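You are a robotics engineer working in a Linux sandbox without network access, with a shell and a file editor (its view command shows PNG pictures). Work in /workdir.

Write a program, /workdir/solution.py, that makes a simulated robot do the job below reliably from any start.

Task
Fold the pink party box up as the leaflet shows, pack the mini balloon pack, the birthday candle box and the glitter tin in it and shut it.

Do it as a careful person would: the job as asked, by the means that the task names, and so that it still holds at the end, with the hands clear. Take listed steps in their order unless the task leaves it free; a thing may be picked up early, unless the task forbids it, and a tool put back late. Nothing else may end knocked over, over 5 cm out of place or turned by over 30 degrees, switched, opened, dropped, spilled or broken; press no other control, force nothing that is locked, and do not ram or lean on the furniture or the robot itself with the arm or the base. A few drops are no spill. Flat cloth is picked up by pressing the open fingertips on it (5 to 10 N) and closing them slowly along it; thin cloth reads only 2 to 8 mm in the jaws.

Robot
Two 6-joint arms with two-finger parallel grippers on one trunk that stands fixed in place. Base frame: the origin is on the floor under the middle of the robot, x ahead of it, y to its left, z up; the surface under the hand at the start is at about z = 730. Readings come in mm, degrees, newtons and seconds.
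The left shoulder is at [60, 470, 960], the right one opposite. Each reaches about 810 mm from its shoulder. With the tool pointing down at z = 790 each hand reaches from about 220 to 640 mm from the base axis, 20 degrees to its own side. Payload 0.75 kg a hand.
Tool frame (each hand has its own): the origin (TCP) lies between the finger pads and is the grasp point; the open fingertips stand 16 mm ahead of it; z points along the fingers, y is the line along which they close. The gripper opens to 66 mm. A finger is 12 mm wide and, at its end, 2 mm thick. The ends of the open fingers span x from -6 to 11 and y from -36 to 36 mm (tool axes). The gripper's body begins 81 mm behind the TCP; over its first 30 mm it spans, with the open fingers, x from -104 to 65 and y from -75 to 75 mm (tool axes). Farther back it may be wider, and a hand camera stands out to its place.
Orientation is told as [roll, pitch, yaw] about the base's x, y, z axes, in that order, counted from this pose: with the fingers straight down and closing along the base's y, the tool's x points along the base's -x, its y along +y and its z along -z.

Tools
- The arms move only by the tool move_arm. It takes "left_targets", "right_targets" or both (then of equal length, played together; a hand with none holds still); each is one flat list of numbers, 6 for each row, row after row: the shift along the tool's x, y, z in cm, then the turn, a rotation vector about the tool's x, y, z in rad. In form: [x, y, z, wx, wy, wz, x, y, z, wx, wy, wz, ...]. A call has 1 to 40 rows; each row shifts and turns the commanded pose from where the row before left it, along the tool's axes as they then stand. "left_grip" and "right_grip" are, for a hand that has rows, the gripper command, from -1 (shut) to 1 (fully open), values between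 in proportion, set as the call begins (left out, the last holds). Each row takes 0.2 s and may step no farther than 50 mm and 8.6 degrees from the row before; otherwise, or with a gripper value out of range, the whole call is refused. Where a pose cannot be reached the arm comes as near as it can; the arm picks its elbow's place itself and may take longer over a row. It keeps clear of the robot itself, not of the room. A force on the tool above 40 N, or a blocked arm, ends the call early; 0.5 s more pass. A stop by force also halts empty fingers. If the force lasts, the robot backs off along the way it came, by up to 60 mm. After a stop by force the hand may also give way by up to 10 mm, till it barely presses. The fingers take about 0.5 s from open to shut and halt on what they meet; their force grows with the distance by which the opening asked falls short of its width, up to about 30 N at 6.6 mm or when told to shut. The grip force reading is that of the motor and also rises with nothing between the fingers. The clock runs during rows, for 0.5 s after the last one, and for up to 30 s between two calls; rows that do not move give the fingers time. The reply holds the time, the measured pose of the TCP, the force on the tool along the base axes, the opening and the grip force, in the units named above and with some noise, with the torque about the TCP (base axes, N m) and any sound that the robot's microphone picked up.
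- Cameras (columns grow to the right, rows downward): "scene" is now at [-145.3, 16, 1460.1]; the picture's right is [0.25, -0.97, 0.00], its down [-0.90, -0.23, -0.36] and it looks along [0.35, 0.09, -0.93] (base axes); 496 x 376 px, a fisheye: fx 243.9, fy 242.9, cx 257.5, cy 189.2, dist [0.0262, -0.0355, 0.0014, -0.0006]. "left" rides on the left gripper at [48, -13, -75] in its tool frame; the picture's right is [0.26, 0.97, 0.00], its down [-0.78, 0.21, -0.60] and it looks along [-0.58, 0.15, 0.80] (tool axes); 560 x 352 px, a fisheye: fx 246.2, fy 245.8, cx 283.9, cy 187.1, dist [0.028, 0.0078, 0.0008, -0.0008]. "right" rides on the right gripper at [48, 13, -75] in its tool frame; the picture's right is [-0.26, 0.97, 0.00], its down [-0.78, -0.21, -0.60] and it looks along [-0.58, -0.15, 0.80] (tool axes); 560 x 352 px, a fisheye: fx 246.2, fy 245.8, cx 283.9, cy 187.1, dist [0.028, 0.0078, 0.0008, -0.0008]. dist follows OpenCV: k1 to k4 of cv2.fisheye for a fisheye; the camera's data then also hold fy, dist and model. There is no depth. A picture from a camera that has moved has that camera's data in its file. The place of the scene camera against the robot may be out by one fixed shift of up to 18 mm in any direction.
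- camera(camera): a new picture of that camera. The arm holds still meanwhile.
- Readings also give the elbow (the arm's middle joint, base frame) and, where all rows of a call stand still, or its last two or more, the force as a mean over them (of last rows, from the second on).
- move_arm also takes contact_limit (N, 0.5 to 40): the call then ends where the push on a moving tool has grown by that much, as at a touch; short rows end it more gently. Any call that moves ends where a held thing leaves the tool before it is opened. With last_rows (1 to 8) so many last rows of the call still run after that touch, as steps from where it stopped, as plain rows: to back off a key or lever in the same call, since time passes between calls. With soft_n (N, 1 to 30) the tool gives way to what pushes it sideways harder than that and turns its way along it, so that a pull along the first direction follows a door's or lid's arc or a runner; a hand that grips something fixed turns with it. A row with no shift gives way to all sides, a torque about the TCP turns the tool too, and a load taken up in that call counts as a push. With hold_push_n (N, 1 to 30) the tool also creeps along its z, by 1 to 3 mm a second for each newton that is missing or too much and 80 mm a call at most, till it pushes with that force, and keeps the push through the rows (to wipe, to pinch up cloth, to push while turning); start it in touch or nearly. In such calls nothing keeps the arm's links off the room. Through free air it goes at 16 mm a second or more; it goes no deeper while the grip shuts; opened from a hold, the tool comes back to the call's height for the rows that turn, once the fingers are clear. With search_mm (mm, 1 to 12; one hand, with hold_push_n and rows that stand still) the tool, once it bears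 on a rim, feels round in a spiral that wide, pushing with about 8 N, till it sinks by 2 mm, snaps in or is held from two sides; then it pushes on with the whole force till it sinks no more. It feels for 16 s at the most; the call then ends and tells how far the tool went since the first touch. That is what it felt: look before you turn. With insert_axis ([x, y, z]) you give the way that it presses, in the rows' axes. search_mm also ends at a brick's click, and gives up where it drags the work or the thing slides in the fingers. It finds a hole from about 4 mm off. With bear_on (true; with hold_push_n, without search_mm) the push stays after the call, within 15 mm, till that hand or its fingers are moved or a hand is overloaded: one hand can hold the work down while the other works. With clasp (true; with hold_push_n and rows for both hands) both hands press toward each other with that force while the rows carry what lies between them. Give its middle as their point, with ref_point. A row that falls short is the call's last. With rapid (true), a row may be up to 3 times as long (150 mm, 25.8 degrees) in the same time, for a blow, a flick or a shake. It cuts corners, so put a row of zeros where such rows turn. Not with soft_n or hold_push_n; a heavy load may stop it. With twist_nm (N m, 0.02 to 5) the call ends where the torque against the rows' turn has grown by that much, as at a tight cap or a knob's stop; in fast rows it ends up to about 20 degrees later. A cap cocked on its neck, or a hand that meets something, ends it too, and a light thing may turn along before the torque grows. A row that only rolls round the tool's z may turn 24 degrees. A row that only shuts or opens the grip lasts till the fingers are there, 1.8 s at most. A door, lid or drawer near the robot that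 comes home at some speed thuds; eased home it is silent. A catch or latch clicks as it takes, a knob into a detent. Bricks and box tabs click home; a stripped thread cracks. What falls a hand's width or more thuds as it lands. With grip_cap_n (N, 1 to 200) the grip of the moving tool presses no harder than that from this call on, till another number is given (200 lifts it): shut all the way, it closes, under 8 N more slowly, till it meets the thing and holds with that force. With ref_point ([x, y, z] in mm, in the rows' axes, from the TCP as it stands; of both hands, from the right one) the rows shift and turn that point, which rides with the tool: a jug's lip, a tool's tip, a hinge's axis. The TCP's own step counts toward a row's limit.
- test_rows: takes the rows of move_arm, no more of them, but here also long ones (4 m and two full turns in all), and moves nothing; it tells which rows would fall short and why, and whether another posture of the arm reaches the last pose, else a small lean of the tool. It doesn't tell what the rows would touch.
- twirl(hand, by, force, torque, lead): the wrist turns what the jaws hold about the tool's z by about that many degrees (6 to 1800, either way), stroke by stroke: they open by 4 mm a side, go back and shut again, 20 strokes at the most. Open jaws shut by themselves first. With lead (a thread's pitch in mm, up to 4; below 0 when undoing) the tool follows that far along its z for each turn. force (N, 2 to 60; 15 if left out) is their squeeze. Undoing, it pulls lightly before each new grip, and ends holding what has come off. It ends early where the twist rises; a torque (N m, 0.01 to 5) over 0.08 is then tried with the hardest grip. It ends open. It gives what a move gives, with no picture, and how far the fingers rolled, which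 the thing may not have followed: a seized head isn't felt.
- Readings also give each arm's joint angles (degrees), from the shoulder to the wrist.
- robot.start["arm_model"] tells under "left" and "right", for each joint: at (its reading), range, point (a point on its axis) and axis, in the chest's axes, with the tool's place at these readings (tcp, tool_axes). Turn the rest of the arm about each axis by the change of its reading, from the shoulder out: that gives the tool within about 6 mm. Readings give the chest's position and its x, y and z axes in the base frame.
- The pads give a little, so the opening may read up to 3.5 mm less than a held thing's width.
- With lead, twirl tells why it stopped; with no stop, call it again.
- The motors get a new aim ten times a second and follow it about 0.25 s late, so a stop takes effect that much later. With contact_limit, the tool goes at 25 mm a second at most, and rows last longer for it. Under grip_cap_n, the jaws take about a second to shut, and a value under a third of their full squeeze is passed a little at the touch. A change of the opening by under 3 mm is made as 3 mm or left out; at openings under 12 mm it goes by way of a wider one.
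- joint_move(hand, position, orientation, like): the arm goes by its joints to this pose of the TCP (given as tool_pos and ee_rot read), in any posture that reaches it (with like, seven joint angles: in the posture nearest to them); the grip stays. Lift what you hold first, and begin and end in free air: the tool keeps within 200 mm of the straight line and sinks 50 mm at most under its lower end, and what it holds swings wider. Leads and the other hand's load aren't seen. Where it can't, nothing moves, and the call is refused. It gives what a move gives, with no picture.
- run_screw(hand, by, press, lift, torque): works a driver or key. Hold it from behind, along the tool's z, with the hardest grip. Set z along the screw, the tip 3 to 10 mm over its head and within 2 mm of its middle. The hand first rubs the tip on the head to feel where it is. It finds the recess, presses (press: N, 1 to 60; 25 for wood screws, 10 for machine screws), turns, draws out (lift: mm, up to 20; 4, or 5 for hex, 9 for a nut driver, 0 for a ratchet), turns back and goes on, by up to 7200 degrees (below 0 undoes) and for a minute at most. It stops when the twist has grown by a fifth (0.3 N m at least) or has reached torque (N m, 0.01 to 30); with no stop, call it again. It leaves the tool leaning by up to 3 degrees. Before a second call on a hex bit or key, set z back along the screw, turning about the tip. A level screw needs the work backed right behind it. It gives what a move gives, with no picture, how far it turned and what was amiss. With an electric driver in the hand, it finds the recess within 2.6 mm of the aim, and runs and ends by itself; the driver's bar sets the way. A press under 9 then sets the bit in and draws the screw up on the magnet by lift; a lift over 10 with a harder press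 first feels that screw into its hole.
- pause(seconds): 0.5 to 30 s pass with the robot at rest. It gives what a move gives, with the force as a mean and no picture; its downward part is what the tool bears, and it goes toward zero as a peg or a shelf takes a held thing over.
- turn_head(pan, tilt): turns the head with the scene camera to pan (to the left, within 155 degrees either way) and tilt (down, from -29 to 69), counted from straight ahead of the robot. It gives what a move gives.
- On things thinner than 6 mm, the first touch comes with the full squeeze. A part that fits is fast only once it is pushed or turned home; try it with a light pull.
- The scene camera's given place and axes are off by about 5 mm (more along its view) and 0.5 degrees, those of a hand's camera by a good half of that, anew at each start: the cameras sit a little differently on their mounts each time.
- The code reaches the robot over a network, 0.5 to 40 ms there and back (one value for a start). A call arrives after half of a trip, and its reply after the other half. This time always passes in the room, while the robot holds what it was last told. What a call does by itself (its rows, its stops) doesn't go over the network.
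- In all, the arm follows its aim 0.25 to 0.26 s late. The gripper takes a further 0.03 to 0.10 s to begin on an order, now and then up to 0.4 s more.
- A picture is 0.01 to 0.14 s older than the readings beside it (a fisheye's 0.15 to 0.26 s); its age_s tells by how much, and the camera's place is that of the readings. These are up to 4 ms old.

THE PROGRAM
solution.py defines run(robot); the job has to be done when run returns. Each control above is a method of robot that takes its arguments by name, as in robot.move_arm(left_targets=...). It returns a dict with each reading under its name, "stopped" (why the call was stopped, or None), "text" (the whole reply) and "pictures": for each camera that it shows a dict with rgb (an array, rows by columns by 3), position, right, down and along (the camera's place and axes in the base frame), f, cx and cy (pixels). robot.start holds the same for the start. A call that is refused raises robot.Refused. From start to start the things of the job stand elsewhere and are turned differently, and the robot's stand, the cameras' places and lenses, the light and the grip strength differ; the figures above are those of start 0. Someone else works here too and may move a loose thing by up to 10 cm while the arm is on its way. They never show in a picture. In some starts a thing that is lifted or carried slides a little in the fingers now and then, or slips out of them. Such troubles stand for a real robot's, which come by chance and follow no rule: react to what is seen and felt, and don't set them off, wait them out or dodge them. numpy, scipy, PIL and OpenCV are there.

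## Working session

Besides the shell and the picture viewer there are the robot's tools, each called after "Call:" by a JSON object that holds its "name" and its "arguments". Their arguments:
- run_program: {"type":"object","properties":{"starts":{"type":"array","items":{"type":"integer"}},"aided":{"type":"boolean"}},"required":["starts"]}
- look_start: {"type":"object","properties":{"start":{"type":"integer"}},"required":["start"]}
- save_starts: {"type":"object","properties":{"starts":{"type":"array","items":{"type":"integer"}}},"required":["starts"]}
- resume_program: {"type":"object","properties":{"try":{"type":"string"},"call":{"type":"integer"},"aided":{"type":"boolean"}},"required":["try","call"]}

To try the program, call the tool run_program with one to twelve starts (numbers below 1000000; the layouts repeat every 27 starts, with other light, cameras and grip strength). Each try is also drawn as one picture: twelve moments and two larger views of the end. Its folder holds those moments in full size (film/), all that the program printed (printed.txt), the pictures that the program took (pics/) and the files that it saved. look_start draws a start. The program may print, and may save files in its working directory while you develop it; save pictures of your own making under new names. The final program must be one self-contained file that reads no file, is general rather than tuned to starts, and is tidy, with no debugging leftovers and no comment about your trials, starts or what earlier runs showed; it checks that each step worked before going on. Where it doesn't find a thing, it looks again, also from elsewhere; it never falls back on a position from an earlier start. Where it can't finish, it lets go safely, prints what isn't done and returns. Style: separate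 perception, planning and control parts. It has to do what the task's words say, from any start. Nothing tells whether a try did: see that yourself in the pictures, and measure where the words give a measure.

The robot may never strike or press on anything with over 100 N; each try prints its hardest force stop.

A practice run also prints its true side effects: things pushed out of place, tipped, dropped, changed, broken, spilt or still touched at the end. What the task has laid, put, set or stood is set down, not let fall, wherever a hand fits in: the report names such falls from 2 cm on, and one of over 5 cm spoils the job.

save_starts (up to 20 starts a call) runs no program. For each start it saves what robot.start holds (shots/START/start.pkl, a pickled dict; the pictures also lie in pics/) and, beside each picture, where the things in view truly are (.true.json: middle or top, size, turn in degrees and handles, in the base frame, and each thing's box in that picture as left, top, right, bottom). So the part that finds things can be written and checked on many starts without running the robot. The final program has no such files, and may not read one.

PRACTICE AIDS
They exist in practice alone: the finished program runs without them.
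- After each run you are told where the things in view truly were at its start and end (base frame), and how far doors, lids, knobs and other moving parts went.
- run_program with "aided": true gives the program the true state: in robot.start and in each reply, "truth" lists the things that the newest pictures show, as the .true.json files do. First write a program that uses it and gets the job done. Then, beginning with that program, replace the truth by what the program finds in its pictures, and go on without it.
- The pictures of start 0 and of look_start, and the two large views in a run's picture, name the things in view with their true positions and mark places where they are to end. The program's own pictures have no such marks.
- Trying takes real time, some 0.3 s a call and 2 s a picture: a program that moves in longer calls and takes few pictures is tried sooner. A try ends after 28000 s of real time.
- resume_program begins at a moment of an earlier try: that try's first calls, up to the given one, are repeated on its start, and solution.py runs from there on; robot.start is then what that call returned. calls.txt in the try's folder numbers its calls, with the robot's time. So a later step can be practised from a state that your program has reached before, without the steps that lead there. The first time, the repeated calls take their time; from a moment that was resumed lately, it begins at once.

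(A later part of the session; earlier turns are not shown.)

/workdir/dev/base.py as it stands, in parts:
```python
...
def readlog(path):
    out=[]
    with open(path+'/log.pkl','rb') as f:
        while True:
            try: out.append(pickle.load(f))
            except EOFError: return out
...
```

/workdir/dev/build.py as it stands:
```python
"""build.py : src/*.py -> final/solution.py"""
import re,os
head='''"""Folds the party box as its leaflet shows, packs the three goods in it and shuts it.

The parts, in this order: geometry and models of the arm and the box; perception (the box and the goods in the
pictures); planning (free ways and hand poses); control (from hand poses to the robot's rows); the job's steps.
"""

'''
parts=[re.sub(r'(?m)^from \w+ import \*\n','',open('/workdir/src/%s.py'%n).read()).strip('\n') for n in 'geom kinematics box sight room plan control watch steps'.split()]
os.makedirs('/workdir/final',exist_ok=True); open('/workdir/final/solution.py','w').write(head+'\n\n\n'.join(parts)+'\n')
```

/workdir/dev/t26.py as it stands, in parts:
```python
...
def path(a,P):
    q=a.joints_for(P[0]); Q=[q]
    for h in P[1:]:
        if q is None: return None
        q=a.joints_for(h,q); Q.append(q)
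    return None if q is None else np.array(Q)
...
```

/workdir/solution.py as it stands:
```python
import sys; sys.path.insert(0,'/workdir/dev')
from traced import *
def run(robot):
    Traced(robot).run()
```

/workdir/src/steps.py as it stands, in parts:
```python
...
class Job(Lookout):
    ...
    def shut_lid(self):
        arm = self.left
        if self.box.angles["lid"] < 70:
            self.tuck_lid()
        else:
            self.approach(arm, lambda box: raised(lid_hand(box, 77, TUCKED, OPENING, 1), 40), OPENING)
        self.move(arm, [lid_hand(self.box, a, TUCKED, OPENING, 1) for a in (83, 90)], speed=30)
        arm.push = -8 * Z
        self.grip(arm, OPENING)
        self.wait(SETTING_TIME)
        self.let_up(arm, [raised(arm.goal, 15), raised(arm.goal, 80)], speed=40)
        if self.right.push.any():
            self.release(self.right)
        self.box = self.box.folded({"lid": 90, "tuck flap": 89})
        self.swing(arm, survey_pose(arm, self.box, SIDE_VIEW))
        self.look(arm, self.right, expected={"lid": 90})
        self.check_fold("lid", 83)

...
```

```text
truly, parts that move: pink party box left back ear turns from 90 (shut) to 0 (open) degrees: 0 at the start, -2.6 to 143 on the way, 89.5 at the end; pink party box back wall turns from 90 (shut) to 0 (open) degrees: -0 at the start, -0.1 to 135.7 on the way, 91.3 at the end; pink party box left outer wall turns from 90 (shut) to 0 (open) degrees: -0 at the start, -0.1 to 90.5 on the way, 89.5 at the end; pink party box left wall top turns from 90 (shut) to 0 (open) degrees: -0 at the start, -0 to 99.5 on the way, 84.2 at the end; pink party box left lid wing turns from 90 (shut) to 0 (open) degrees: 0 at the start, -1.6 to 163.4 on the way, 97.1 at the end; pink party box lid turns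 from 90 (shut) to 0 (open) degrees: -0 at the start, -1.3 to 91.3 on the way, 91.3 at the end; pink party box left inner wall turns from 90 (shut) to 0 (open) degrees: -0 at the start, -2.6 to 109.9 on the way, 95 at the end; pink party box left front ear turns from 90 (shut) to 0 (open) degrees: -0 at the start, -4 to 142.2 on the way, 89.4 at the end
The box is folded, packed and shut.

start 145: the program ran to its end; ended at 807 s after 499 calls; force stops 0; side effects: none; picture: runs/097_start145/film.png
truly, at the start (base frame, mm): pink party box middle [378.0, 238.0, 731.0], turned -80.0 degrees; mini balloon pack middle [513.0, -169.0, 747.0], turned -72.0 degrees; pink party box inside top [382.0, 239.0, 733.0], turned -80.0 degrees; birthday candle box middle [348.0, -210.0, 747.0], turned -79.0 degrees; glitter tin middle [431.0, -189.0, 747.0], turned -76.0 degrees; pink party box right front ear middle [320.0, 124.0, 731.0], turned to -0.0 degrees (shut 90.0, open 0.0); pink party box right outer wall middle [398.0, 129.0, 731.0], turned to -0.0 degrees (shut 90.0, open 0.0); pink party box right wall top middle [403.0, 98.0, 731.0], turned to -0.0 degrees (shut 90.0, open 0.0); goods board middle [431.0, -189.0, 734.0], turned -76.0 degrees; pink party box front wall middle [301.0, 224.0, 731.0], turned to 0.0 degrees (shut 90.0, open 0.0); pink party box right inner wall middle [409.0, 69.0, 731.0], turned to -0.0 degrees (shut 90.0, open 0.0); pink party box right back ear middle [473.0, 151.0, 731.0], turned to 0.0 degrees (shut 90.0, open 0.0); pink party box back wall middle [456.0, 252.0, 731.0], turned to -0.0 degrees (shut 90.0, open 0.0); pink party box left front ear middle [284.0, 325.0, 731.0], turned to -0.0 degrees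 (shut 90.0, open 0.0); pink party box left outer wall middle [358.0, 347.0, 731.0], turned to -0.0 degrees (shut 90.0, open 0.0); pink party box right lid wing middle [549.0, 175.0, 731.0], turned to 0.0 degrees (shut 90.0, open 0.0)
truly, at the end (base frame, mm): pink party box inside top [320.0, 108.0, 733.0], turned -89.0 degrees; pink party box right wall top middle [317.0, 28.0, 787.0], turned to 82.2 degrees (shut 90.0, open 0.0); goods board middle [431.0, -189.0, 734.0], turned -76.0 degrees; pink party box right outer wall middle [317.0, 24.0, 759.0], turned to 89.5 degrees (shut 90.0, open 0.0); pink party box right inner wall middle [317.0, 31.0, 761.0], turned to 97.0 degrees (shut 90.0, open 0.0); pink party box right lid wing middle [318.0, 38.0, 764.0], turned to 96.3 degrees (shut 90.0, open 0.0); pink party box left wall top middle [315.0, 188.0, 787.0], turned to 84.1 degrees (shut 90.0, open 0.0); pink party box left outer wall middle [315.0, 191.0, 759.0], turned to 89.5 degrees (shut 90.0, open 0.0); pink party box left inner wall middle [315.0, 184.0, 761.0], turned to 95.1 degrees (shut 90.0, open 0.0); pink party box lid middle [317.0, 108.0, 784.0], turned to 91.3 degrees (shut 90.0, open 0.0); pink party box left front ear middle [286.0, 187.0, 758.0], turned to 89.4 degrees (shut 90.0, open 0.0); pink party box back wall middle [367.0, 108.0, 759.0], turned to 91.3 degrees (shut 90.0, open 0.0); pink party box tuck flap middle [267.0, 107.0, 758.0], turned to 88.2 degrees (shut 90.0, open 0.0); pink party box front wall middle [264.0, 107.0, 759.0], turned to 89.2 degrees (shut 90.0, open 0.0)
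truly, parts that move: pink party box right front ear turns from 90 (shut) to 0 (open) degrees: -0 at the start, -5.2 to 138.6 on the way, 89.6 at the end; pink party box right outer wall turns from 90 (shut) to 0 (open) degrees: -0 at the start, -6.2 to 90.5 on the way, 89.5 at the end; pink party box right wall top turns from 90 (shut) to 0 (open) degrees: -0 at the start, -1.2 to 99.5 on the way, 82.2 at the end; pink party box front wall turns from 90 (shut) to 0 (open) degrees: 0 at the start, 0 to 138.5 on the way, 89.2 at the end; pink party box right inner wall turns from 90 (shut) to 0 (open) degrees: -0 at the start, -3.1 to 109.7 on the way, 97 at the end; pink party box right back ear turns from 90 (shut) to 0 (open) degrees: 0 at the start, -0.1 to 138.6 on the way, 89.7 at the end; pink party box back wall turns from 90 (shut) to 0 (open) degrees: -0 at the start, -0.1 to 134 on the way, 91.3 at the end; pink party box left front ear turns from 90 (shut) to 0 (open) degrees: -0 at the start, -5.2 to 140.3 on the way, 89.4 at the end
The box is folded, packed and shut.

start 146: the program ran to its end; ended at 819 s after 511 calls; force stops 0; side effects: none; picture: runs/097_start146/film.png
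truly, at the start (base frame, mm): pink party box middle [335.0, 290.0, 731.0], turned -92.0 degrees; mini balloon pack middle [280.0, -64.0, 747.0], turned 84.0 degrees; pink party box inside top [339.0, 290.0, 733.0], turned -92.0 degrees; birthday candle box middle [448.0, -94.0, 747.0], turned 77.0 degrees; glitter tin middle [364.0, -79.0, 747.0], turned 80.0 degrees; goods board middle [364.0, -79.0, 734.0], turned 80.0 degrees; pink party box right inner wall middle [329.0, 119.0, 731.0], turned to -0.0 degrees (shut 90.0, open 0.0); pink party box right wall top middle [330.0, 149.0, 731.0], turned to -0.0 degrees (shut 90.0, open 0.0); pink party box right outer wall middle [331.0, 179.0, 731.0], turned to -0.0 degrees (shut 90.0, open 0.0); pink party box right back ear middle [409.0, 186.0, 731.0], turned to 0.0 degrees (shut 90.0, open 0.0); pink party box back wall middle [414.0, 288.0, 731.0], turned to -0.0 degrees (shut 90.0, open 0.0); pink party box left back ear middle [415.0, 390.0, 731.0], turned to 0.0 degrees (shut 90.0, open 0.0); pink party box right front ear middle [254.0, 191.0, 731.0], turned to -0.0 degrees (shut 90.0, open 0.0); pink party box lid middle [491.0, 285.0, 731.0], turned to -0.0 degrees (shut 90.0, open 0.0); pink party box left outer wall middle [338.0, 401.0, 731.0], turned to -0.0 degrees (shut 90.0, open 0.0); pink party box left lid wing middle [494.0, 377.0, 731.0], turned to 0.0 degrees (shut 90.0, open 0.0)
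truly, at the end (base frame, mm): pink party box inside top [321.0, 107.0, 733.0], turned -90.0 degrees; pink party box right wall top middle [318.0, 26.0, 787.0], turned to 83.0 degrees (shut 90.0, open 0.0); goods board middle [364.0, -79.0, 734.0], turned 80.0 degrees; pink party box right outer wall middle [318.0, 23.0, 759.0], turned to 89.5 degrees (shut 90.0, open 0.0); pink party box right inner wall middle [318.0, 30.0, 761.0], turned to 96.2 degrees (shut 90.0, open 0.0); pink party box right lid wing middle [319.0, 36.0, 765.0], turned to 94.5 degrees (shut 90.0, open 0.0); pink party box left wall top middle [317.0, 187.0, 787.0], turned to 82.4 degrees (shut 90.0, open 0.0); pink party box left outer wall middle [317.0, 190.0, 759.0], turned to 89.5 degrees (shut 90.0, open 0.0); pink party box left inner wall middle [317.0, 183.0, 761.0], turned to 96.8 degrees (shut 90.0, open 0.0); pink party box left front ear middle [287.0, 186.0, 758.0], turned to 89.4 degrees (shut 90.0, open 0.0); pink party box lid middle [318.0, 107.0, 785.0], turned to 90.9 degrees (shut 90.0, open 0.0); pink party box back wall middle [368.0, 107.0, 759.0], turned to 91.3 degrees (shut 90.0, open 0.0); pink party box tuck flap middle [268.0, 106.0, 759.0], turned to 88.6 degrees (shut 90.0, open 0.0); pink party box front wall middle [265.0, 106.0, 759.0], turned to 89.1 degrees (shut 90.0, open 0.0); bubble tub middle [618.0, -417.0, 1172.0], turned -89.0 degrees; box leaflet middle [656.0, 582.0, 863.0], turned -81.0 degrees
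truly, parts that move: pink party box right inner wall turns from 90 (shut) to 0 (open) degrees: -0 at the start, -3.5 to 109.7 on the way, 96.2 at the end; pink party box right wall top turns from 90 (shut) to 0 (open) degrees: -0 at the start, -4.2 to 99.5 on the way, 83 at the end; pink party box right outer wall turns from 90 (shut) to 0 (open) degrees: -0 at the start, -5.5 to 90.5 on the way, 89.5 at the end; pink party box right back ear turns from 90 (shut) to 0 (open) degrees: 0 at the start, -1.1 to 139.3 on the way, 89.5 at the end; pink party box back wall turns from 90 (shut) to 0 (open) degrees: -0 at the start, -0.1 to 135.4 on the way, 91.3 at the end; pink party box left back ear turns from 90 (shut) to 0 (open) degrees: 0 at the start, -1.7 to 143.2 on the way, 89.4 at the end; pink party box right front ear turns from 90 (shut) to 0 (open) degrees: -0 at the start, -5.3 to 136.2 on the way, 89.5 at the end; pink party box lid turns from 90 (shut) to 0 (open) degrees: -0 at the start, -1.5 to 90.9 on the way, 90.9 at the end
The box is folded, packed and shut.

start 147: the program ran to its end; ended at 824 s after 513 calls; force stops 0; side effects: none; picture: runs/097_start147/film.png
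truly, at the start (base frame, mm): pink party box middle [328.0, 201.0, 731.0], turned -101.0 degrees; mini balloon pack middle [354.0, -262.0, 747.0], turned -164.0 degrees; pink party box inside top [332.0, 200.0, 733.0], turned -101.0 degrees; birthday candle box middle [317.0, -96.0, 747.0], turned -171.0 degrees; glitter tin middle [335.0, -179.0, 747.0], turned -168.0 degrees; goods board middle [335.0, -179.0, 734.0], turned -168.0 degrees; pink party box right inner wall middle [294.0, 32.0, 731.0], turned to -0.0 degrees (shut 90.0, open 0.0); pink party box right outer wall middle [306.0, 92.0, 731.0], turned to -0.0 degrees (shut 90.0, open 0.0); pink party box front wall middle [251.0, 216.0, 731.0], turned to 0.0 degrees (shut 90.0, open 0.0); pink party box right front ear middle [232.0, 116.0, 731.0], turned to -0.0 degrees (shut 90.0, open 0.0); pink party box back wall middle [405.0, 185.0, 731.0], turned to -0.0 degrees (shut 90.0, open 0.0); pink party box right wall top middle [300.0, 62.0, 731.0], turned to -0.0 degrees (shut 90.0, open 0.0); pink party box right back ear middle [384.0, 85.0, 731.0], turned to 0.0 degrees (shut 90.0, open 0.0); pink party box left outer wall middle [350.0, 309.0, 731.0], turned to -0.0 degrees (shut 90.0, open 0.0); pink party box left front ear middle [272.0, 316.0, 731.0], turned to -0.0 degrees (shut 90.0, open 0.0); pink party box left back ear middle [424.0, 286.0, 731.0], turned to 0.0 degrees (shut 90.0, open 0.0)
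truly, at the end (base frame, mm): pink party box inside top [321.0, 107.0, 733.0], turned -89.0 degrees; goods board middle [335.0, -179.0, 734.0], turned -168.0 degrees; pink party box right wall top middle [318.0, 27.0, 787.0], turned to 83.7 degrees (shut 90.0, open 0.0); pink party box right outer wall middle [318.0, 23.0, 759.0], turned to 89.5 degrees (shut 90.0, open 0.0); pink party box right inner wall middle [318.0, 31.0, 761.0], turned to 95.5 degrees (shut 90.0, open 0.0); pink party box right lid wing middle [319.0, 37.0, 764.0], turned to 95.8 degrees (shut 90.0, open 0.0); pink party box left wall top middle [316.0, 187.0, 787.0], turned to 84.7 degrees (shut 90.0, open 0.0); pink party box left outer wall middle [316.0, 191.0, 759.0], turned to 89.5 degrees (shut 90.0, open 0.0); pink party box left inner wall middle [317.0, 183.0, 760.0], turned to 94.5 degrees (shut 90.0, open 0.0); pink party box lid middle [318.0, 107.0, 784.0], turned to 91.3 degrees (shut 90.0, open 0.0); pink party box left front ear middle [287.0, 187.0, 758.0], turned to 89.4 degrees (shut 90.0, open 0.0); pink party box back wall middle [368.0, 108.0, 759.0], turned to 91.3 degrees (shut 90.0, open 0.0); pink party box tuck flap middle [268.0, 107.0, 758.0], turned to 88.2 degrees (shut 90.0, open 0.0); pink party box front wall middle [265.0, 106.0, 759.0], turned to 89.2 degrees (shut 90.0, open 0.0); link lead middle [640.0, -147.0, 733.0]; link plug middle [618.0, -14.0, 738.0], turned 166.0 degrees
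truly, parts that move: pink party box right inner wall turns from 90 (shut) to 0 (open) degrees: -0 at the start, -3.4 to 109.6 on the way, 95.5 at the end; pink party box right outer wall turns from 90 (shut) to 0 (open) degrees: -0 at the start, -7.2 to 90.5 on the way, 89.5 at the end; pink party box front wall turns from 90 (shut) to 0 (open) degrees: 0 at the start, 0 to 138 on the way, 89.2 at the end; pink party box right front ear turns from 90 (shut) to 0 (open) degrees: -0 at the start, -4.5 to 137 on the way, 89.5 at the end; pink party box back wall turns from 90 (shut) to 0 (open) degrees: -0 at the start, -0.5 to 136.5 on the way, 91.3 at the end; pink party box right wall top turns from 90 (shut) to 0 (open) degrees: -0 at the start, -1.8 to 99.6 on the way, 83.7 at the end; pink party box right back ear turns from 90 (shut) to 0 (open) degrees: 0 at the start, -1.4 to 139.7 on the way, 89.7 at the end; pink party box left outer wall turns from 90 (shut) to 0 (open) degrees: -0 at the start, -0.1 to 90.5 on the way, 89.5 at the end
The box is folded, packed and shut.

start 148: the program ran to its end; ended at 831 s after 517 calls; force stops 0; side effects: none; picture: runs/097_start148/film.png
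truly, at the start (base frame, mm): pink party box middle [399.0, 285.0, 731.0], turned -83.0 degrees; mini balloon pack middle [311.0, -128.0, 747.0], turned 111.0 degrees; pink party box inside top [403.0, 285.0, 733.0], turned -83.0 degrees; birthday candle box middle [474.0, -79.0, 747.0], turned 104.0 degrees; glitter tin middle [392.0, -103.0, 747.0], turned 107.0 degrees; goods board middle [392.0, -103.0, 734.0], turned 107.0 degrees; pink party box left outer wall middle [386.0, 395.0, 731.0], turned to -0.0 degrees (shut 90.0, open 0.0); pink party box left back ear middle [464.0, 396.0, 731.0], turned to 0.0 degrees (shut 90.0, open 0.0); pink party box back wall middle [478.0, 294.0, 731.0], turned to -0.0 degrees (shut 90.0, open 0.0); pink party box left wall top middle [383.0, 426.0, 731.0], turned to -0.0 degrees (shut 90.0, open 0.0); pink party box left inner wall middle [379.0, 455.0, 731.0], turned to -0.0 degrees (shut 90.0, open 0.0); pink party box left front ear middle [310.0, 377.0, 731.0], turned to -0.0 degrees (shut 90.0, open 0.0); pink party box front wall middle [321.0, 276.0, 731.0], turned to 0.0 degrees (shut 90.0, open 0.0); pink party box left lid wing middle [544.0, 395.0, 731.0], turned to 0.0 degrees (shut 90.0, open 0.0); pink party box lid middle [555.0, 303.0, 731.0], turned to -0.0 degrees (shut 90.0, open 0.0); pink party box right inner wall middle [420.0, 114.0, 731.0], turned to -0.0 degrees (shut 90.0, open 0.0)
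truly, at the end (base frame, mm): pink party box inside top [329.0, 107.0, 733.0], turned -89.0 degrees; goods board middle [392.0, -103.0, 734.0], turned 107.0 degrees; pink party box right wall top middle [327.0, 27.0, 787.0], turned to 81.5 degrees (shut 90.0, open 0.0); pink party box right outer wall middle [327.0, 23.0, 759.0], turned to 89.5 degrees (shut 90.0, open 0.0); pink party box right inner wall middle [327.0, 30.0, 761.0], turned to 97.6 degrees (shut 90.0, open 0.0); pink party box right lid wing middle [327.0, 37.0, 765.0], turned to 94.6 degrees (shut 90.0, open 0.0); pink party box left wall top middle [324.0, 187.0, 787.0], turned to 83.9 degrees (shut 90.0, open 0.0); pink party box left outer wall middle [324.0, 190.0, 759.0], turned to 89.5 degrees (shut 90.0, open 0.0); pink party box left inner wall middle [324.0, 183.0, 761.0], turned to 95.3 degrees (shut 90.0, open 0.0); pink party box left front ear middle [295.0, 186.0, 758.0], turned to 89.4 degrees (shut 90.0, open 0.0); pink party box lid middle [326.0, 107.0, 785.0], turned to 90.9 degrees (shut 90.0, open 0.0); pink party box back wall middle [376.0, 108.0, 759.0], turned to 91.3 degrees (shut 90.0, open 0.0); pink party box tuck flap middle [277.0, 106.0, 759.0], turned to 88.7 degrees (shut 90.0, open 0.0); pink party box front wall middle [274.0, 106.0, 759.0], turned to 89.1 degrees (shut 90.0, open 0.0); bubble tub middle [618.0, -417.0, 1172.0], turned -89.0 degrees; confetti tube middle [620.0, -424.0, 845.0], turned -95.0 degrees
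truly, parts that move: pink party box left outer wall turns from 90 (shut) to 0 (open) degrees: -0 at the start, -0.1 to 90.5 on the way, 89.5 at the end; pink party box left back ear turns from 90 (shut) to 0 (open) degrees: 0 at the start, -1.8 to 142.8 on the way, 89.4 at the end; pink party box back wall turns from 90 (shut) to 0 (open) degrees: -0 at the start, -0.2 to 135.3 on the way, 91.3 at the end; pink party box left wall top turns from 90 (shut) to 0 (open) degrees: -0 at the start, -0.1 to 99.5 on the way, 83.9 at the end; pink party box left inner wall turns from 90 (shut) to 0 (open) degrees: -0 at the start, -2.6 to 109.5 on the way, 95.3 at the end; pink party box left front ear turns from 90 (shut) to 0 (open) degrees: -0 at the start, -5.3 to 139.5 on the way, 89.4 at the end; pink party box front wall turns from 90 (shut) to 0 (open) degrees: 0 at the start, 0 to 138.6 on the way, 89.1 at the end; pink party box left lid wing turns from 90 (shut) to 0 (open) degrees: 0 at the start, -4.3 to 164 on the way, 97.5 at the end
The box is folded, packed and shut.

start 149: the program ran to its end; ended at 823 s after 507 calls; force stops 0; side effects: none; picture: runs/097_start149/film.png
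truly, at the start (base frame, mm): pink party box middle [437.0, 256.0, 731.0], turned -75.0 degrees; mini balloon pack middle [417.0, -91.0, 747.0], turned 102.0 degrees; pink party box inside top [441.0, 257.0, 733.0], turned -75.0 degrees; birthday candle box middle [585.0, -68.0, 747.0], turned 95.0 degrees; glitter tin middle [501.0, -80.0, 747.0], turned 98.0 degrees; pink party box front wall middle [361.0, 236.0, 731.0], turned to 0.0 degrees (shut 90.0, open 0.0); pink party box left front ear middle [336.0, 335.0, 731.0], turned to -0.0 degrees (shut 90.0, open 0.0); pink party box left outer wall middle [408.0, 363.0, 731.0], turned to -0.0 degrees (shut 90.0, open 0.0); pink party box right front ear middle [388.0, 137.0, 731.0], turned to -0.0 degrees (shut 90.0, open 0.0); pink party box left wall top middle [400.0, 393.0, 731.0], turned to -0.0 degrees (shut 90.0, open 0.0); pink party box right outer wall middle [465.0, 149.0, 731.0], turned to -0.0 degrees (shut 90.0, open 0.0); pink party box back wall middle [513.0, 276.0, 731.0], turned to -0.0 degrees (shut 90.0, open 0.0); pink party box left inner wall middle [393.0, 422.0, 731.0], turned to -0.0 degrees (shut 90.0, open 0.0); pink party box left back ear middle [486.0, 375.0, 731.0], turned to 0.0 degrees (shut 90.0, open 0.0); pink party box right wall top middle [473.0, 119.0, 731.0], turned to -0.0 degrees (shut 90.0, open 0.0); pink party box right back ear middle [538.0, 177.0, 731.0], turned to 0.0 degrees (shut 90.0, open 0.0)
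truly, at the end (base frame, mm): pink party box inside top [329.0, 109.0, 733.0], turned -90.0 degrees; pink party box right wall top middle [325.0, 29.0, 787.0], turned to 83.7 degrees (shut 90.0, open 0.0); pink party box right outer wall middle [325.0, 25.0, 759.0], turned to 89.5 degrees (shut 90.0, open 0.0); pink party box right lid wing middle [325.0, 39.0, 767.0], turned to 96.3 degrees (shut 90.0, open 0.0); pink party box right inner wall middle [325.0, 32.0, 761.0], turned to 95.5 degrees (shut 90.0, open 0.0); pink party box left wall top middle [325.0, 189.0, 787.0], turned to 83.2 degrees (shut 90.0, open 0.0); goods board middle [501.0, -80.0, 734.0], turned 98.0 degrees; pink party box left outer wall middle [325.0, 192.0, 759.0], turned to 89.5 degrees (shut 90.0, open 0.0); pink party box left lid wing middle [325.0, 178.0, 767.0], turned to 97.0 degrees (shut 90.0, open 0.0); pink party box left inner wall middle [325.0, 185.0, 761.0], turned to 96.0 degrees (shut 90.0, open 0.0); pink party box lid middle [325.0, 109.0, 787.0], turned to 88.4 degrees (shut 90.0, open 0.0); pink party box back wall middle [376.0, 109.0, 759.0], turned to 91.2 degrees (shut 90.0, open 0.0); pink party box tuck flap middle [276.0, 109.0, 763.0], turned to 91.2 degrees (shut 90.0, open 0.0); pink party box front wall middle [273.0, 109.0, 759.0], turned to 89.1 degrees (shut 90.0, open 0.0)
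truly, parts that move: pink party box front wall turns from 90 (shut) to 0 (open) degrees: 0 at the start, 0 to 138.1 on the way, 89.1 at the end; pink party box left front ear turns from 90 (shut) to 0 (open) degrees: -0 at the start, -4.7 to 141.6 on the way, 89.4 at the end; pink party box left outer wall turns from 90 (shut) to 0 (open) degrees: -0 at the start, -0.2 to 90.5 on the way, 89.5 at the end; pink party box right front ear turns from 90 (shut) to 0 (open) degrees: -0 at the start, -4.7 to 136.6 on the way, 89.4 at the end; pink party box left wall top turns from 90 (shut) to 0 (open) degrees: -0 at the start, -0 to 99.4 on the way, 83.2 at the end; pink party box right outer wall turns from 90 (shut) to 0 (open) degrees: -0 at the start, -6.2 to 90.5 on the way, 89.5 at the end; pink party box back wall turns from 90 (shut) to 0 (open) degrees: -0 at the start, -0.2 to 134.9 on the way, 91.2 at the end; pink party box left inner wall turns from 90 (shut) to 0 (open) degrees: -0 at the start, -2.8 to 109.7 on the way, 96 at the end
The box is folded, packed and shut.

start 150: the program ran to its end; ended at 834 s after 506 calls; force stops 0; side effects: none; picture: runs/097_start150/film.png
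truly, at the start (base frame, mm): pink party box middle [342.0, 213.0, 731.0], turned -75.0 degrees; mini balloon pack middle [525.0, -195.0, 747.0], turned -121.0 degrees; pink party box inside top [346.0, 215.0, 733.0], turned -75.0 degrees; birthday candle box middle [387.0, -97.0, 747.0], turned -128.0 degrees; glitter tin middle [456.0, -146.0, 747.0], turned -125.0 degrees; pink party box front wall middle [266.0, 193.0, 731.0], turned to 0.0 degrees (shut 90.0, open 0.0); pink party box right front ear middle [293.0, 95.0, 731.0], turned to -0.0 degrees (shut 90.0, open 0.0); pink party box right outer wall middle [371.0, 106.0, 731.0], turned to -0.0 degrees (shut 90.0, open 0.0); pink party box right wall top middle [379.0, 76.0, 731.0], turned to -0.0 degrees (shut 90.0, open 0.0); pink party box back wall middle [418.0, 234.0, 731.0], turned to -0.0 degrees (shut 90.0, open 0.0); pink party box right back ear middle [443.0, 135.0, 731.0], turned to 0.0 degrees (shut 90.0, open 0.0); pink party box left front ear middle [240.0, 292.0, 731.0], turned to -0.0 degrees (shut 90.0, open 0.0); pink party box right inner wall middle [386.0, 48.0, 731.0], turned to -0.0 degrees (shut 90.0, open 0.0); pink party box left outer wall middle [313.0, 321.0, 731.0], turned to -0.0 degrees (shut 90.0, open 0.0); pink party box left back ear middle [390.0, 332.0, 731.0], turned to 0.0 degrees (shut 90.0, open 0.0); pink party box left wall top middle [305.0, 350.0, 731.0], turned to -0.0 degrees (shut 90.0, open 0.0)
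truly, at the end (base frame, mm): pink party box inside top [322.0, 103.0, 733.0], turned -89.0 degrees; pink party box right wall top middle [320.0, 23.0, 787.0], turned to 82.1 degrees (shut 90.0, open 0.0); goods board middle [456.0, -146.0, 734.0], turned -125.0 degrees; pink party box right outer wall middle [320.0, 20.0, 759.0], turned to 89.5 degrees (shut 90.0, open 0.0); pink party box right inner wall middle [320.0, 27.0, 761.0], turned to 97.1 degrees (shut 90.0, open 0.0); pink party box right lid wing middle [321.0, 33.0, 765.0], turned to 96.7 degrees (shut 90.0, open 0.0); pink party box left wall top middle [317.0, 183.0, 787.0], turned to 83.7 degrees (shut 90.0, open 0.0); pink party box left outer wall middle [317.0, 187.0, 759.0], turned to 89.5 degrees (shut 90.0, open 0.0); pink party box left inner wall middle [317.0, 179.0, 761.0], turned to 95.5 degrees (shut 90.0, open 0.0); pink party box left front ear middle [287.0, 183.0, 758.0], turned to 89.4 degrees (shut 90.0, open 0.0); pink party box lid middle [319.0, 103.0, 784.0], turned to 91.4 degrees (shut 90.0, open 0.0); pink party box back wall middle [369.0, 104.0, 759.0], turned to 91.1 degrees (shut 90.0, open 0.0); pink party box tuck flap middle [270.0, 102.0, 758.0], turned to 88.1 degrees (shut 90.0, open 0.0); pink party box front wall middle [267.0, 102.0, 759.0], turned to 89.3 degrees (shut 90.0, open 0.0)
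truly, parts that move: pink party box front wall turns from 90 (shut) to 0 (open) degrees: 0 at the start, 0 to 137.7 on the way, 89.3 at the end; pink party box right front ear turns from 90 (shut) to 0 (open) degrees: -0 at the start, -4 to 136.9 on the way, 89.4 at the end; pink party box right outer wall turns from 90 (shut) to 0 (open) degrees: -0 at the start, -6.7 to 90.4 on the way, 89.5 at the end; pink party box right wall top turns from 90 (shut) to 0 (open) degrees: -0 at the start, -1.5 to 99.5 on the way, 82.1 at the end; pink party box back wall turns from 90 (shut) to 0 (open) degrees: -0 at the start, -0.2 to 135.9 on the way, 91.1 at the end; pink party box right back ear turns from 90 (shut) to 0 (open) degrees: 0 at the start, -1.4 to 138 on the way, 89.4 at the end; pink party box left front ear turns from 90 (shut) to 0 (open) degrees: -0 at the start, -4 to 140.8 on the way, 89.4 at the end; pink party box right inner wall turns from 90 (shut) to 0 (open) degrees: -0 at the start, -3.3 to 109.6 on the way, 97.1 at the end
The box is folded, packed and shut.

start 151: the program ran to its end; ended at 816 s after 502 calls; force stops 0; side effects: none; picture: runs/097_start151/film.png
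truly, at the start (base frame, mm): pink party box middle [321.0, 210.0, 731.0], turned -90.0 degrees; mini balloon pack middle [383.0, -71.0, 747.0], turned 13.0 degrees; pink party box inside top [325.0, 210.0, 733.0], turned -90.0 degrees; birthday candle box middle [411.0, -238.0, 747.0], turned 6.0 degrees; glitter tin middle [397.0, -155.0, 747.0], turned 9.0 degrees; goods board middle [397.0, -155.0, 734.0], turned 9.0 degrees; pink party box right inner wall middle [322.0, 38.0, 731.0], turned to -0.0 degrees (shut 90.0, open 0.0); pink party box right wall top middle [322.0, 68.0, 731.0], turned to -0.0 degrees (shut 90.0, open 0.0); pink party box right outer wall middle [322.0, 99.0, 731.0], turned to -0.0 degrees (shut 90.0, open 0.0); pink party box right back ear middle [399.0, 108.0, 731.0], turned to 0.0 degrees (shut 90.0, open 0.0); link lead middle [640.0, -147.0, 733.0]; link plug middle [618.0, -14.0, 738.0], turned 166.0 degrees; pink party box right front ear middle [244.0, 107.0, 731.0], turned to -0.0 degrees (shut 90.0, open 0.0); pink party box back wall middle [400.0, 210.0, 731.0], turned to -0.0 degrees (shut 90.0, open 0.0); pink party box front wall middle [242.0, 209.0, 731.0], turned to 0.0 degrees (shut 90.0, open 0.0); pink party box right lid wing middle [479.0, 119.0, 731.0], turned to 0.0 degrees (shut 90.0, open 0.0)
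truly, at the end (base frame, mm): pink party box inside top [320.0, 109.0, 733.0], turned -89.0 degrees; pink party box right wall top middle [317.0, 28.0, 787.0], turned to 87.0 degrees (shut 90.0, open 0.0); goods board middle [397.0, -155.0, 734.0], turned 9.0 degrees; pink party box right outer wall middle [317.0, 25.0, 759.0], turned to 89.5 degrees (shut 90.0, open 0.0); pink party box right lid wing middle [318.0, 38.0, 765.0], turned to 94.1 degrees (shut 90.0, open 0.0); pink party box right inner wall middle [317.0, 32.0, 760.0], turned to 92.2 degrees (shut 90.0, open 0.0); pink party box left wall top middle [315.0, 189.0, 787.0], turned to 81.6 degrees (shut 90.0, open 0.0); pink party box left outer wall middle [315.0, 192.0, 759.0], turned to 89.5 degrees (shut 90.0, open 0.0); pink party box left inner wall middle [315.0, 185.0, 761.0], turned to 97.5 degrees (shut 90.0, open 0.0); pink party box left front ear middle [286.0, 188.0, 758.0], turned to 89.4 degrees (shut 90.0, open 0.0); pink party box lid middle [317.0, 109.0, 785.0], turned to 90.9 degrees (shut 90.0, open 0.0); pink party box back wall middle [367.0, 109.0, 759.0], turned to 91.2 degrees (shut 90.0, open 0.0); pink party box tuck flap middle [267.0, 108.0, 759.0], turned to 88.7 degrees (shut 90.0, open 0.0); pink party box front wall middle [264.0, 108.0, 759.0], turned to 89.2 degrees (shut 90.0, open 0.0); box leaflet middle [600.0, 560.0, 863.0], turned -96.0 degrees; link lead middle [640.0, -147.0, 733.0]
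truly, parts that move: pink party box right inner wall turns from 90 (shut) to 0 (open) degrees: -0 at the start, -3.2 to 110.2 on the way, 92.2 at the end; pink party box right wall top turns from 90 (shut) to 0 (open) degrees: -0 at the start, -2.1 to 99.5 on the way, 87 at the end; pink party box right outer wall turns from 90 (shut) to 0 (open) degrees: -0 at the start, -5.8 to 90.5 on the way, 89.5 at the end; pink party box right back ear turns from 90 (shut) to 0 (open) degrees: 0 at the start, -0.9 to 137.5 on the way, 89.5 at the end; pink party box right front ear turns from 90 (shut) to 0 (open) degrees: -0 at the start, -5.5 to 136.9 on the way, 89.4 at the end; pink party box back wall turns from 90 (shut) to 0 (open) degrees: -0 at the start, -0.2 to 135.2 on the way, 91.2 at the end; pink party box front wall turns from 90 (shut) to 0 (open) degrees: 0 at the start, 0 to 138.7 on the way, 89.2 at the end; pink party box right lid wing turns from 90 (shut) to 0 (open) degrees: 0 at the start, -10.2 to 158.6 on the way, 94.1 at the end
The box is folded, packed and shut.

start 152: the program ran to its end; ended at 830 s after 527 calls; force stops 0; side effects: none; picture: runs/097_start152/film.png
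truly, at the start (base frame, mm): pink party box middle [240.0, 206.0, 731.0], turned -88.0 degrees; mini balloon pack middle [327.0, -94.0, 747.0], turned 46.0 degrees; pink party box inside top [244.0, 207.0, 733.0], turned -88.0 degrees; birthday candle box middle [441.0, -220.0, 747.0], turned 39.0 degrees; glitter tin middle [384.0, -157.0, 747.0], turned 42.0 degrees; goods board middle [384.0, -157.0, 734.0], turned 42.0 degrees; pink party box left lid wing middle [395.0, 303.0, 731.0], turned to 0.0 degrees (shut 90.0, open 0.0); pink party box lid middle [397.0, 211.0, 731.0], turned to -0.0 degrees (shut 90.0, open 0.0); pink party box tuck flap middle [470.0, 213.0, 731.0], turned to -0.0 degrees (shut 90.0, open 0.0); pink party box left back ear middle [315.0, 311.0, 731.0], turned to 0.0 degrees (shut 90.0, open 0.0); pink party box back wall middle [319.0, 209.0, 731.0], turned to -0.0 degrees (shut 90.0, open 0.0); pink party box right inner wall middle [245.0, 35.0, 731.0], turned to -0.0 degrees (shut 90.0, open 0.0); pink party box right lid wing middle [400.0, 119.0, 731.0], turned to 0.0 degrees (shut 90.0, open 0.0); pink party box right wall top middle [244.0, 65.0, 731.0], turned to -0.0 degrees (shut 90.0, open 0.0); link plug middle [618.0, 256.0, 738.0], turned 11.0 degrees; pink party box left outer wall middle [237.0, 317.0, 731.0], turned to -0.0 degrees (shut 90.0, open 0.0)
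truly, at the end (base frame, mm): pink party box inside top [323.0, 102.0, 733.0], turned -89.0 degrees; goods board middle [384.0, -157.0, 734.0], turned 42.0 degrees; pink party box right wall top middle [320.0, 21.0, 787.0], turned to 85.7 degrees (shut 90.0, open 0.0); pink party box right outer wall middle [320.0, 18.0, 759.0], turned to 89.5 degrees (shut 90.0, open 0.0); pink party box right inner wall middle [320.0, 25.0, 760.0], turned to 93.5 degrees (shut 90.0, open 0.0); pink party box right lid wing middle [321.0, 32.0, 764.0], turned to 96.0 degrees (shut 90.0, open 0.0); pink party box left wall top middle [318.0, 182.0, 787.0], turned to 85.1 degrees (shut 90.0, open 0.0); pink party box lid middle [319.0, 102.0, 784.0], turned to 91.3 degrees (shut 90.0, open 0.0); pink party box left outer wall middle [318.0, 185.0, 759.0], turned to 89.5 degrees (shut 90.0, open 0.0); pink party box left inner wall middle [318.0, 178.0, 760.0], turned to 94.2 degrees (shut 90.0, open 0.0); pink party box left front ear middle [289.0, 181.0, 758.0], turned to 89.4 degrees (shut 90.0, open 0.0); pink party box back wall middle [370.0, 102.0, 759.0], turned to 91.3 degrees (shut 90.0, open 0.0); pink party box tuck flap middle [270.0, 101.0, 758.0], turned to 88.3 degrees (shut 90.0, open 0.0); pink party box front wall middle [267.0, 101.0, 759.0], turned to 89.1 degrees (shut 90.0, open 0.0); box leaflet middle [622.0, 531.0, 863.0], turned -99.0 degrees; link lead middle [640.0, -147.0, 733.0]
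truly, parts that move: pink party box left lid wing turns from 90 (shut) to 0 (open) degrees: 0 at the start, -0.3 to 162.7 on the way, 97.1 at the end; pink party box lid turns from 90 (shut) to 0 (open) degrees: -0 at the start, -1.3 to 91.3 on the way, 91.3 at the end; pink party box tuck flap turns from 90 (shut) to 0 (open) degrees: -0 at the start, -0 to 109.7 on the way, 88.3 at the end; pink party box left back ear turns from 90 (shut) to 0 (open) degrees: 0 at the start, -1.2 to 142.4 on the way, 89.4 at the end; pink party box back wall turns from 90 (shut) to 0 (open) degrees: -0 at the start, -0.2 to 135.4 on the way, 91.3 at the end; pink party box right inner wall turns from 90 (shut) to 0 (open) degrees: -0 at the start, -3.2 to 110.4 on the way, 93.5 at the end; pink party box right lid wing turns from 90 (shut) to 0 (open) degrees: 0 at the start, -0.9 to 161.6 on the way, 96 at the end; pink party box right wall top turns from 90 (shut) to 0 (open) degrees: -0 at the start, -2 to 99.3 on the way, 85.7 at the end
The box is folded, packed and shut.

start 153: the program ran to its end; ended at 809 s after 509 calls; force stops 0; side effects: none; picture: runs/097_start153/film.png
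truly, at the start (base frame, mm): pink party box middle [416.0, 221.0, 731.0], turned -68.0 degrees; mini balloon pack middle [519.0, -100.0, 747.0], turned -83.0 degrees; pink party box inside top [420.0, 223.0, 733.0], turned -68.0 degrees; birthday candle box middle [350.0, -110.0, 747.0], turned -90.0 degrees; glitter tin middle [434.0, -105.0, 747.0], turned -87.0 degrees; pink party box front wall middle [343.0, 191.0, 731.0], turned to 0.0 degrees (shut 90.0, open 0.0); pink party box left front ear middle [305.0, 286.0, 731.0], turned to -0.0 degrees (shut 90.0, open 0.0); pink party box left outer wall middle [374.0, 324.0, 731.0], turned to -0.0 degrees (shut 90.0, open 0.0); pink party box back wall middle [489.0, 252.0, 731.0], turned to -0.0 degrees (shut 90.0, open 0.0); pink party box left wall top middle [362.0, 353.0, 731.0], turned to -0.0 degrees (shut 90.0, open 0.0); pink party box right front ear middle [383.0, 97.0, 731.0], turned to -0.0 degrees (shut 90.0, open 0.0); pink party box left back ear middle [449.0, 346.0, 731.0], turned to 0.0 degrees (shut 90.0, open 0.0); pink party box right outer wall middle [458.0, 119.0, 731.0], turned to -0.0 degrees (shut 90.0, open 0.0); pink party box left inner wall middle [351.0, 380.0, 731.0], turned to -0.0 degrees (shut 90.0, open 0.0); pink party box right back ear middle [527.0, 156.0, 731.0], turned to 0.0 degrees (shut 90.0, open 0.0); pink party box right wall top middle [470.0, 90.0, 731.0], turned to -0.0 degrees (shut 90.0, open 0.0)
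truly, at the end (base frame, mm): pink party box inside top [314.0, 108.0, 733.0], turned -90.0 degrees; pink party box right wall top middle [310.0, 28.0, 787.0], turned to 82.5 degrees (shut 90.0, open 0.0); goods board middle [434.0, -105.0, 734.0], turned -87.0 degrees; pink party box right outer wall middle [310.0, 25.0, 759.0], turned to 89.5 degrees (shut 90.0, open 0.0); pink party box right inner wall middle [310.0, 32.0, 761.0], turned to 96.6 degrees (shut 90.0, open 0.0); pink party box right lid wing middle [310.0, 38.0, 764.0], turned to 95.0 degrees (shut 90.0, open 0.0); pink party box left wall top middle [310.0, 189.0, 787.0], turned to 84.4 degrees (shut 90.0, open 0.0); pink party box left outer wall middle [310.0, 192.0, 759.0], turned to 89.5 degrees (shut 90.0, open 0.0); pink party box left inner wall middle [310.0, 185.0, 760.0], turned to 94.8 degrees (shut 90.0, open 0.0); pink party box left front ear middle [281.0, 189.0, 758.0], turned to 89.4 degrees (shut 90.0, open 0.0); pink party box lid middle [310.0, 108.0, 784.0], turned to 91.3 degrees (shut 90.0, open 0.0); pink party box back wall middle [361.0, 108.0, 759.0], turned to 91.3 degrees (shut 90.0, open 0.0); pink party box tuck flap middle [261.0, 109.0, 758.0], turned to 88.3 degrees (shut 90.0, open 0.0); pink party box front wall middle [258.0, 109.0, 759.0], turned to 89.1 degrees (shut 90.0, open 0.0)
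truly, parts that move: pink party box front wall turns from 90 (shut) to 0 (open) degrees: 0 at the start, 0 to 137.9 on the way, 89.1 at the end; pink party box left front ear turns from 90 (shut) to 0 (open) degrees: -0 at the start, -4.4 to 136.1 on the way, 89.4 at the end; pink party box left outer wall turns from 90 (shut) to 0 (open) degrees: -0 at the start, -0.2 to 90.5 on the way, 89.5 at the end; pink party box back wall turns from 90 (shut) to 0 (open) degrees: -0 at the start, -0.2 to 136.2 on the way, 91.3 at the end; pink party box left wall top turns from 90 (shut) to 0 (open) degrees: -0 at the start, -0 to 99.2 on the way, 84.4 at the end; pink party box right front ear turns from 90 (shut) to 0 (open) degrees: -0 at the start, -4.4 to 137.1 on the way, 89.5 at the end; pink party box left back ear turns from 90 (shut) to 0 (open) degrees: 0 at the start, -2.2 to 143.3 on the way, 89.4 at the end; pink party box right outer wall turns from 90 (shut) to 0 (open) degrees: -0 at the start, -6.5 to 90.5 on the way, 89.5 at the end
The box is folded, packed and shut.
```

```bash
cd /workdir; cp -r src old/src_097; python3 dev/build.py; cp final/solution.py old/solution_097.py; for d in runs/097_start14[2-9] runs/097_start15* runs/094_start12[47] runs/095_start13[146]; do echo -n "${d#runs/} "; grep -h " shut_lid:\|LOOK shut_lid" $d/trace.txt | sed 's/^[0-9]* [0-9]*s //; s/shut_lid:[0-9]* //; s/moved.*err/err/; s/ l[fwi][et]\?w\?=[0-9()]*//g; s/ r[a-z]*=[0-9()]*//g;s/g66.0//;s/g65..//' | head -2 | tr '\n' '|' ; grep -h "LOOK shut_lid" $d/trace.txt | grep -o "lid=[0-9()]*"; done
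```

```text
097_start142 l [-42 25 54] e[1 -1 1]  F[1 1 7] lid=86 tf=93|l [-45 28 49] e[-2 3 -4]  F[0 1 5] lid=91 tf=88|lid=109(91)
097_start143 l [-49 22 55] e[4 -1 3]  F[2 0 6] lid=84 tf=95|l [-52 25 50] e[0 2 -2]  F[2 -1 6] lid=89 tf=91|lid=87(91)
097_start144 l [-41 26 55] e[5 0 2]  F[4 -0 6] lid=85 tf=95|l [-45 28 51] e[1 2 -3]  F[3 -2 5] lid=90 tf=90|lid=86(91)
097_start145 l [-33 24 57] e[4 1 3]  F[3 1 6] lid=85 tf=94|l [-36 27 50] e[1 3 -3]  F[2 -0 5] lid=91 tf=89|lid=86(91)
097_start146 l [-35 30 55] e[5 1 2]  F[2 1 6] lid=84 tf=95|l [-37 31 51] e[2 3 -2]  F[3 -2 6] lid=89 tf=91|lid=112(91)
097_start147 l [-41 22 55] e[3 -2 2] g66.1 F[4 -1 6] lid=85 tf=94|l [-46 26 50] e[-1 2 -3] g66.1 F[2 -1 5] lid=91 tf=88|lid=88(91)
097_start148 l [-40 28 58] e[7 0 3]  F[3 -1 6] lid=84 tf=96|l [-43 29 53] e[3 1 -2]  F[4 -2 6] lid=89 tf=91|lid=85(91)
097_start149 l [-43 19 60] e[4 -1 4]  F[3 -2 6] lid=82 tf=97|l [-47 22 54] e[1 1 -1]  F[3 -2 5] lid=87 tf=93|lid=86(88)
097_start150 l [-38 30 55] e[3 -1 1]  F[3 -0 7] lid=88 tf=92|l [-40 31 51] e[1 0 -3]  F[2 -1 6] lid=91 tf=88|lid=86(91)
097_start151 l [-35 22 56] e[4 -2 4]  F[3 -2 6] lid=83 tf=96|l [-38 25 50] e[1 2 -2]  F[3 -2 5] lid=89 tf=91|lid=85(91)
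097_start152 l [-38 27 55] e[4 0 2]  F[2 -1 5] lid=85 tf=94|l [-42 30 51] e[0 3 -2]  F[2 -2 5] lid=90 tf=90|lid=86(91)
097_start153 l [-32 26 54] e[6 3 1]  F[3 0 6] lid=86 tf=94|l [-36 28 49] e[2 5 -4]  F[4 -2 6] lid=91 tf=88|lid=87(91)
094_start124 l [-35 24 55] e[3 1 2]  F[2 -1 6] lid=84 tf=95|l [-37 24 52] e[1 2 -2]  F[4 -2 6] lid=88 tf=92|lid=86(89)
094_start127 l [-39 25 57] e[4 0 3]  F[4 -0 7] lid=84 tf=95|l [-41 26 53] e[1 1 -1]  F[2 -1 6] lid=88 tf=91|lid=86(90)
095_start131 l [-36 27 57] e[3 1 3]  F[3 -1 6] lid=84 tf=95|l [-39 29 52] e[-0 3 -1]  F[3 -2 6] lid=89 tf=91|lid=86(90)
095_start134 l [-48 24 58] e[-0 -0 4]  F[2 -0 6] lid=84 tf=95|l [-51 27 52] e[-3 3 -1]  F[2 -2 4] lid=89 tf=90|lid=87(90)
095_start136 l [-36 25 55] e[6 -0 2]  F[4 -2 6] lid=84 tf=96|l [-37 27 51] e[4 1 -2]  F[4 -2 6] lid=88 tf=91|lid=86(90)
```

```bash
cd /workdir; sed -i 's/        arm.push = -8 \* Z/        arm.push = -11 * Z/' src/steps.py; grep -n "11 \* Z" src/steps.py; cat > dev/packed.py <<'EOF'
"""last true place of each good in the box's frame"""
import sys,glob; sys.path[:0]=['/workdir/dev','/workdir/src']
from base import readlog
import numpy as np
for run in sys.argv[1:]:
  for d in sorted(glob.glob('/workdir/runs/%s_*'%run)):
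    last={}
    for n,tag,name,k,o in readlog(d):
        t=o.get('truth')
        if not t: continue
        t={x['name']:x for x in (t['things'] if isinstance(t,dict) else t)}
        b=t.get('pink party box inside') or t.get('pink party box')
        for g in('mini balloon pack','birthday candle box','glitter tin'):
            if g in t and b:
                a=np.radians(b['yaw']+90); c=b.get('centre') or b.get('top'); v=np.array(t[g]['centre'][:2])-c[:2]
                last[g]=(n,v[0]*np.cos(a)+v[1]*np.sin(a),-v[0]*np.sin(a)+v[1]*np.cos(a),t[g]['centre'][2]-730,(t[g]['yaw']-b['yaw']+90)%180-90)
    print(d[-12:],' | '.join('%d: %.0f %.0f %.0f %.0f'%last[g] for g in('mini balloon pack','birthday candle box','glitter tin')))
EOF
python3 dev/packed.py 095 097
```

```text
138:        wider, arm.push = hand @ pose([0, -finger * widen / 2, 0]), -11 * Z
609:        arm.push = -11 * Z
095_start130 536: 1 1 11 1 | 536: 1 0 27 1 | 536: 1 -3 43 -67
095_start131 496: 2 1 11 2 | 496: 1 3 27 2 | 496: 3 1 43 63
095_start132 506: 8 1 11 0 | 506: 5 1 27 0 | 506: 6 0 43 -45
095_start133 515: 2 0 11 0 | 515: 2 -2 27 0 | 515: 0 -1 43 28
095_start134 480: 1 1 11 0 | 480: 0 1 27 0 | 480: 1 -1 43 51
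095_start135 545: 7 -1 11 -1 | 545: -3 -3 27 0 | 545: 2 -1 43 29
095_start136 498: 7 3 11 1 | 498: -2 1 27 0 | 498: 4 -0 43 28
095_start137 507: 2 0 11 1 | 507: 0 -1 27 1 | 507: 0 -3 43 -73
095_start138 491: 2 1 11 0 | 491: 5 0 27 0 | 491: 7 -1 43 -9
095_start139 497: 0 2 11 0 | 497: 0 4 27 0 | 497: -1 5 43 -80
095_start140 498: 2 1 11 1 | 498: 1 1 27 0 | 498: 1 -1 43 -55
095_start141 553: 3 2 11 0 | 553: 1 1 27 0 | 553: 3 1 43 -24
097_start142 493: 7 1 11 0 | 493: 4 1 27 0 | 493: 5 -0 43 24
097_start143 503: 2 2 11 0 | 503: 2 2 27 0 | 503: 7 3 43 -36
097_start144 493: -1 1 11 0 | 493: 2 1 27 0 | 493: 3 -1 43 -26
097_start145 492: 5 1 11 -1 | 492: 1 -1 27 -1 | 492: 4 -1 43 -4
097_start146 504: 0 -1 11 0 | 504: 1 -3 27 0 | 504: 4 -3 43 -52
097_start147 506: 3 1 11 -1 | 506: -1 -1 27 0 | 506: 1 -2 43 61
097_start148 510: -2 5 11 0 | 510: 2 6 27 0 | 510: 5 6 43 -6
097_start149 500: 1 2 11 0 | 500: -2 1 27 -1 | 500: -1 1 43 68
097_start150 499: 2 -1 11 0 | 499: -2 -5 27 1 | 499: -2 -7 43 4
097_start151 491: 2 -3 11 0 | 495: -2 -4 27 0 | 495: 3 -7 43 63
097_start152 519: 1 -2 11 0 | 519: -0 -3 27 0 | 519: 3 -5 43 -76
097_start153 502: 3 -2 11 0 | 502: 3 -4 27 0 | 502: 1 -5 43 -16
```

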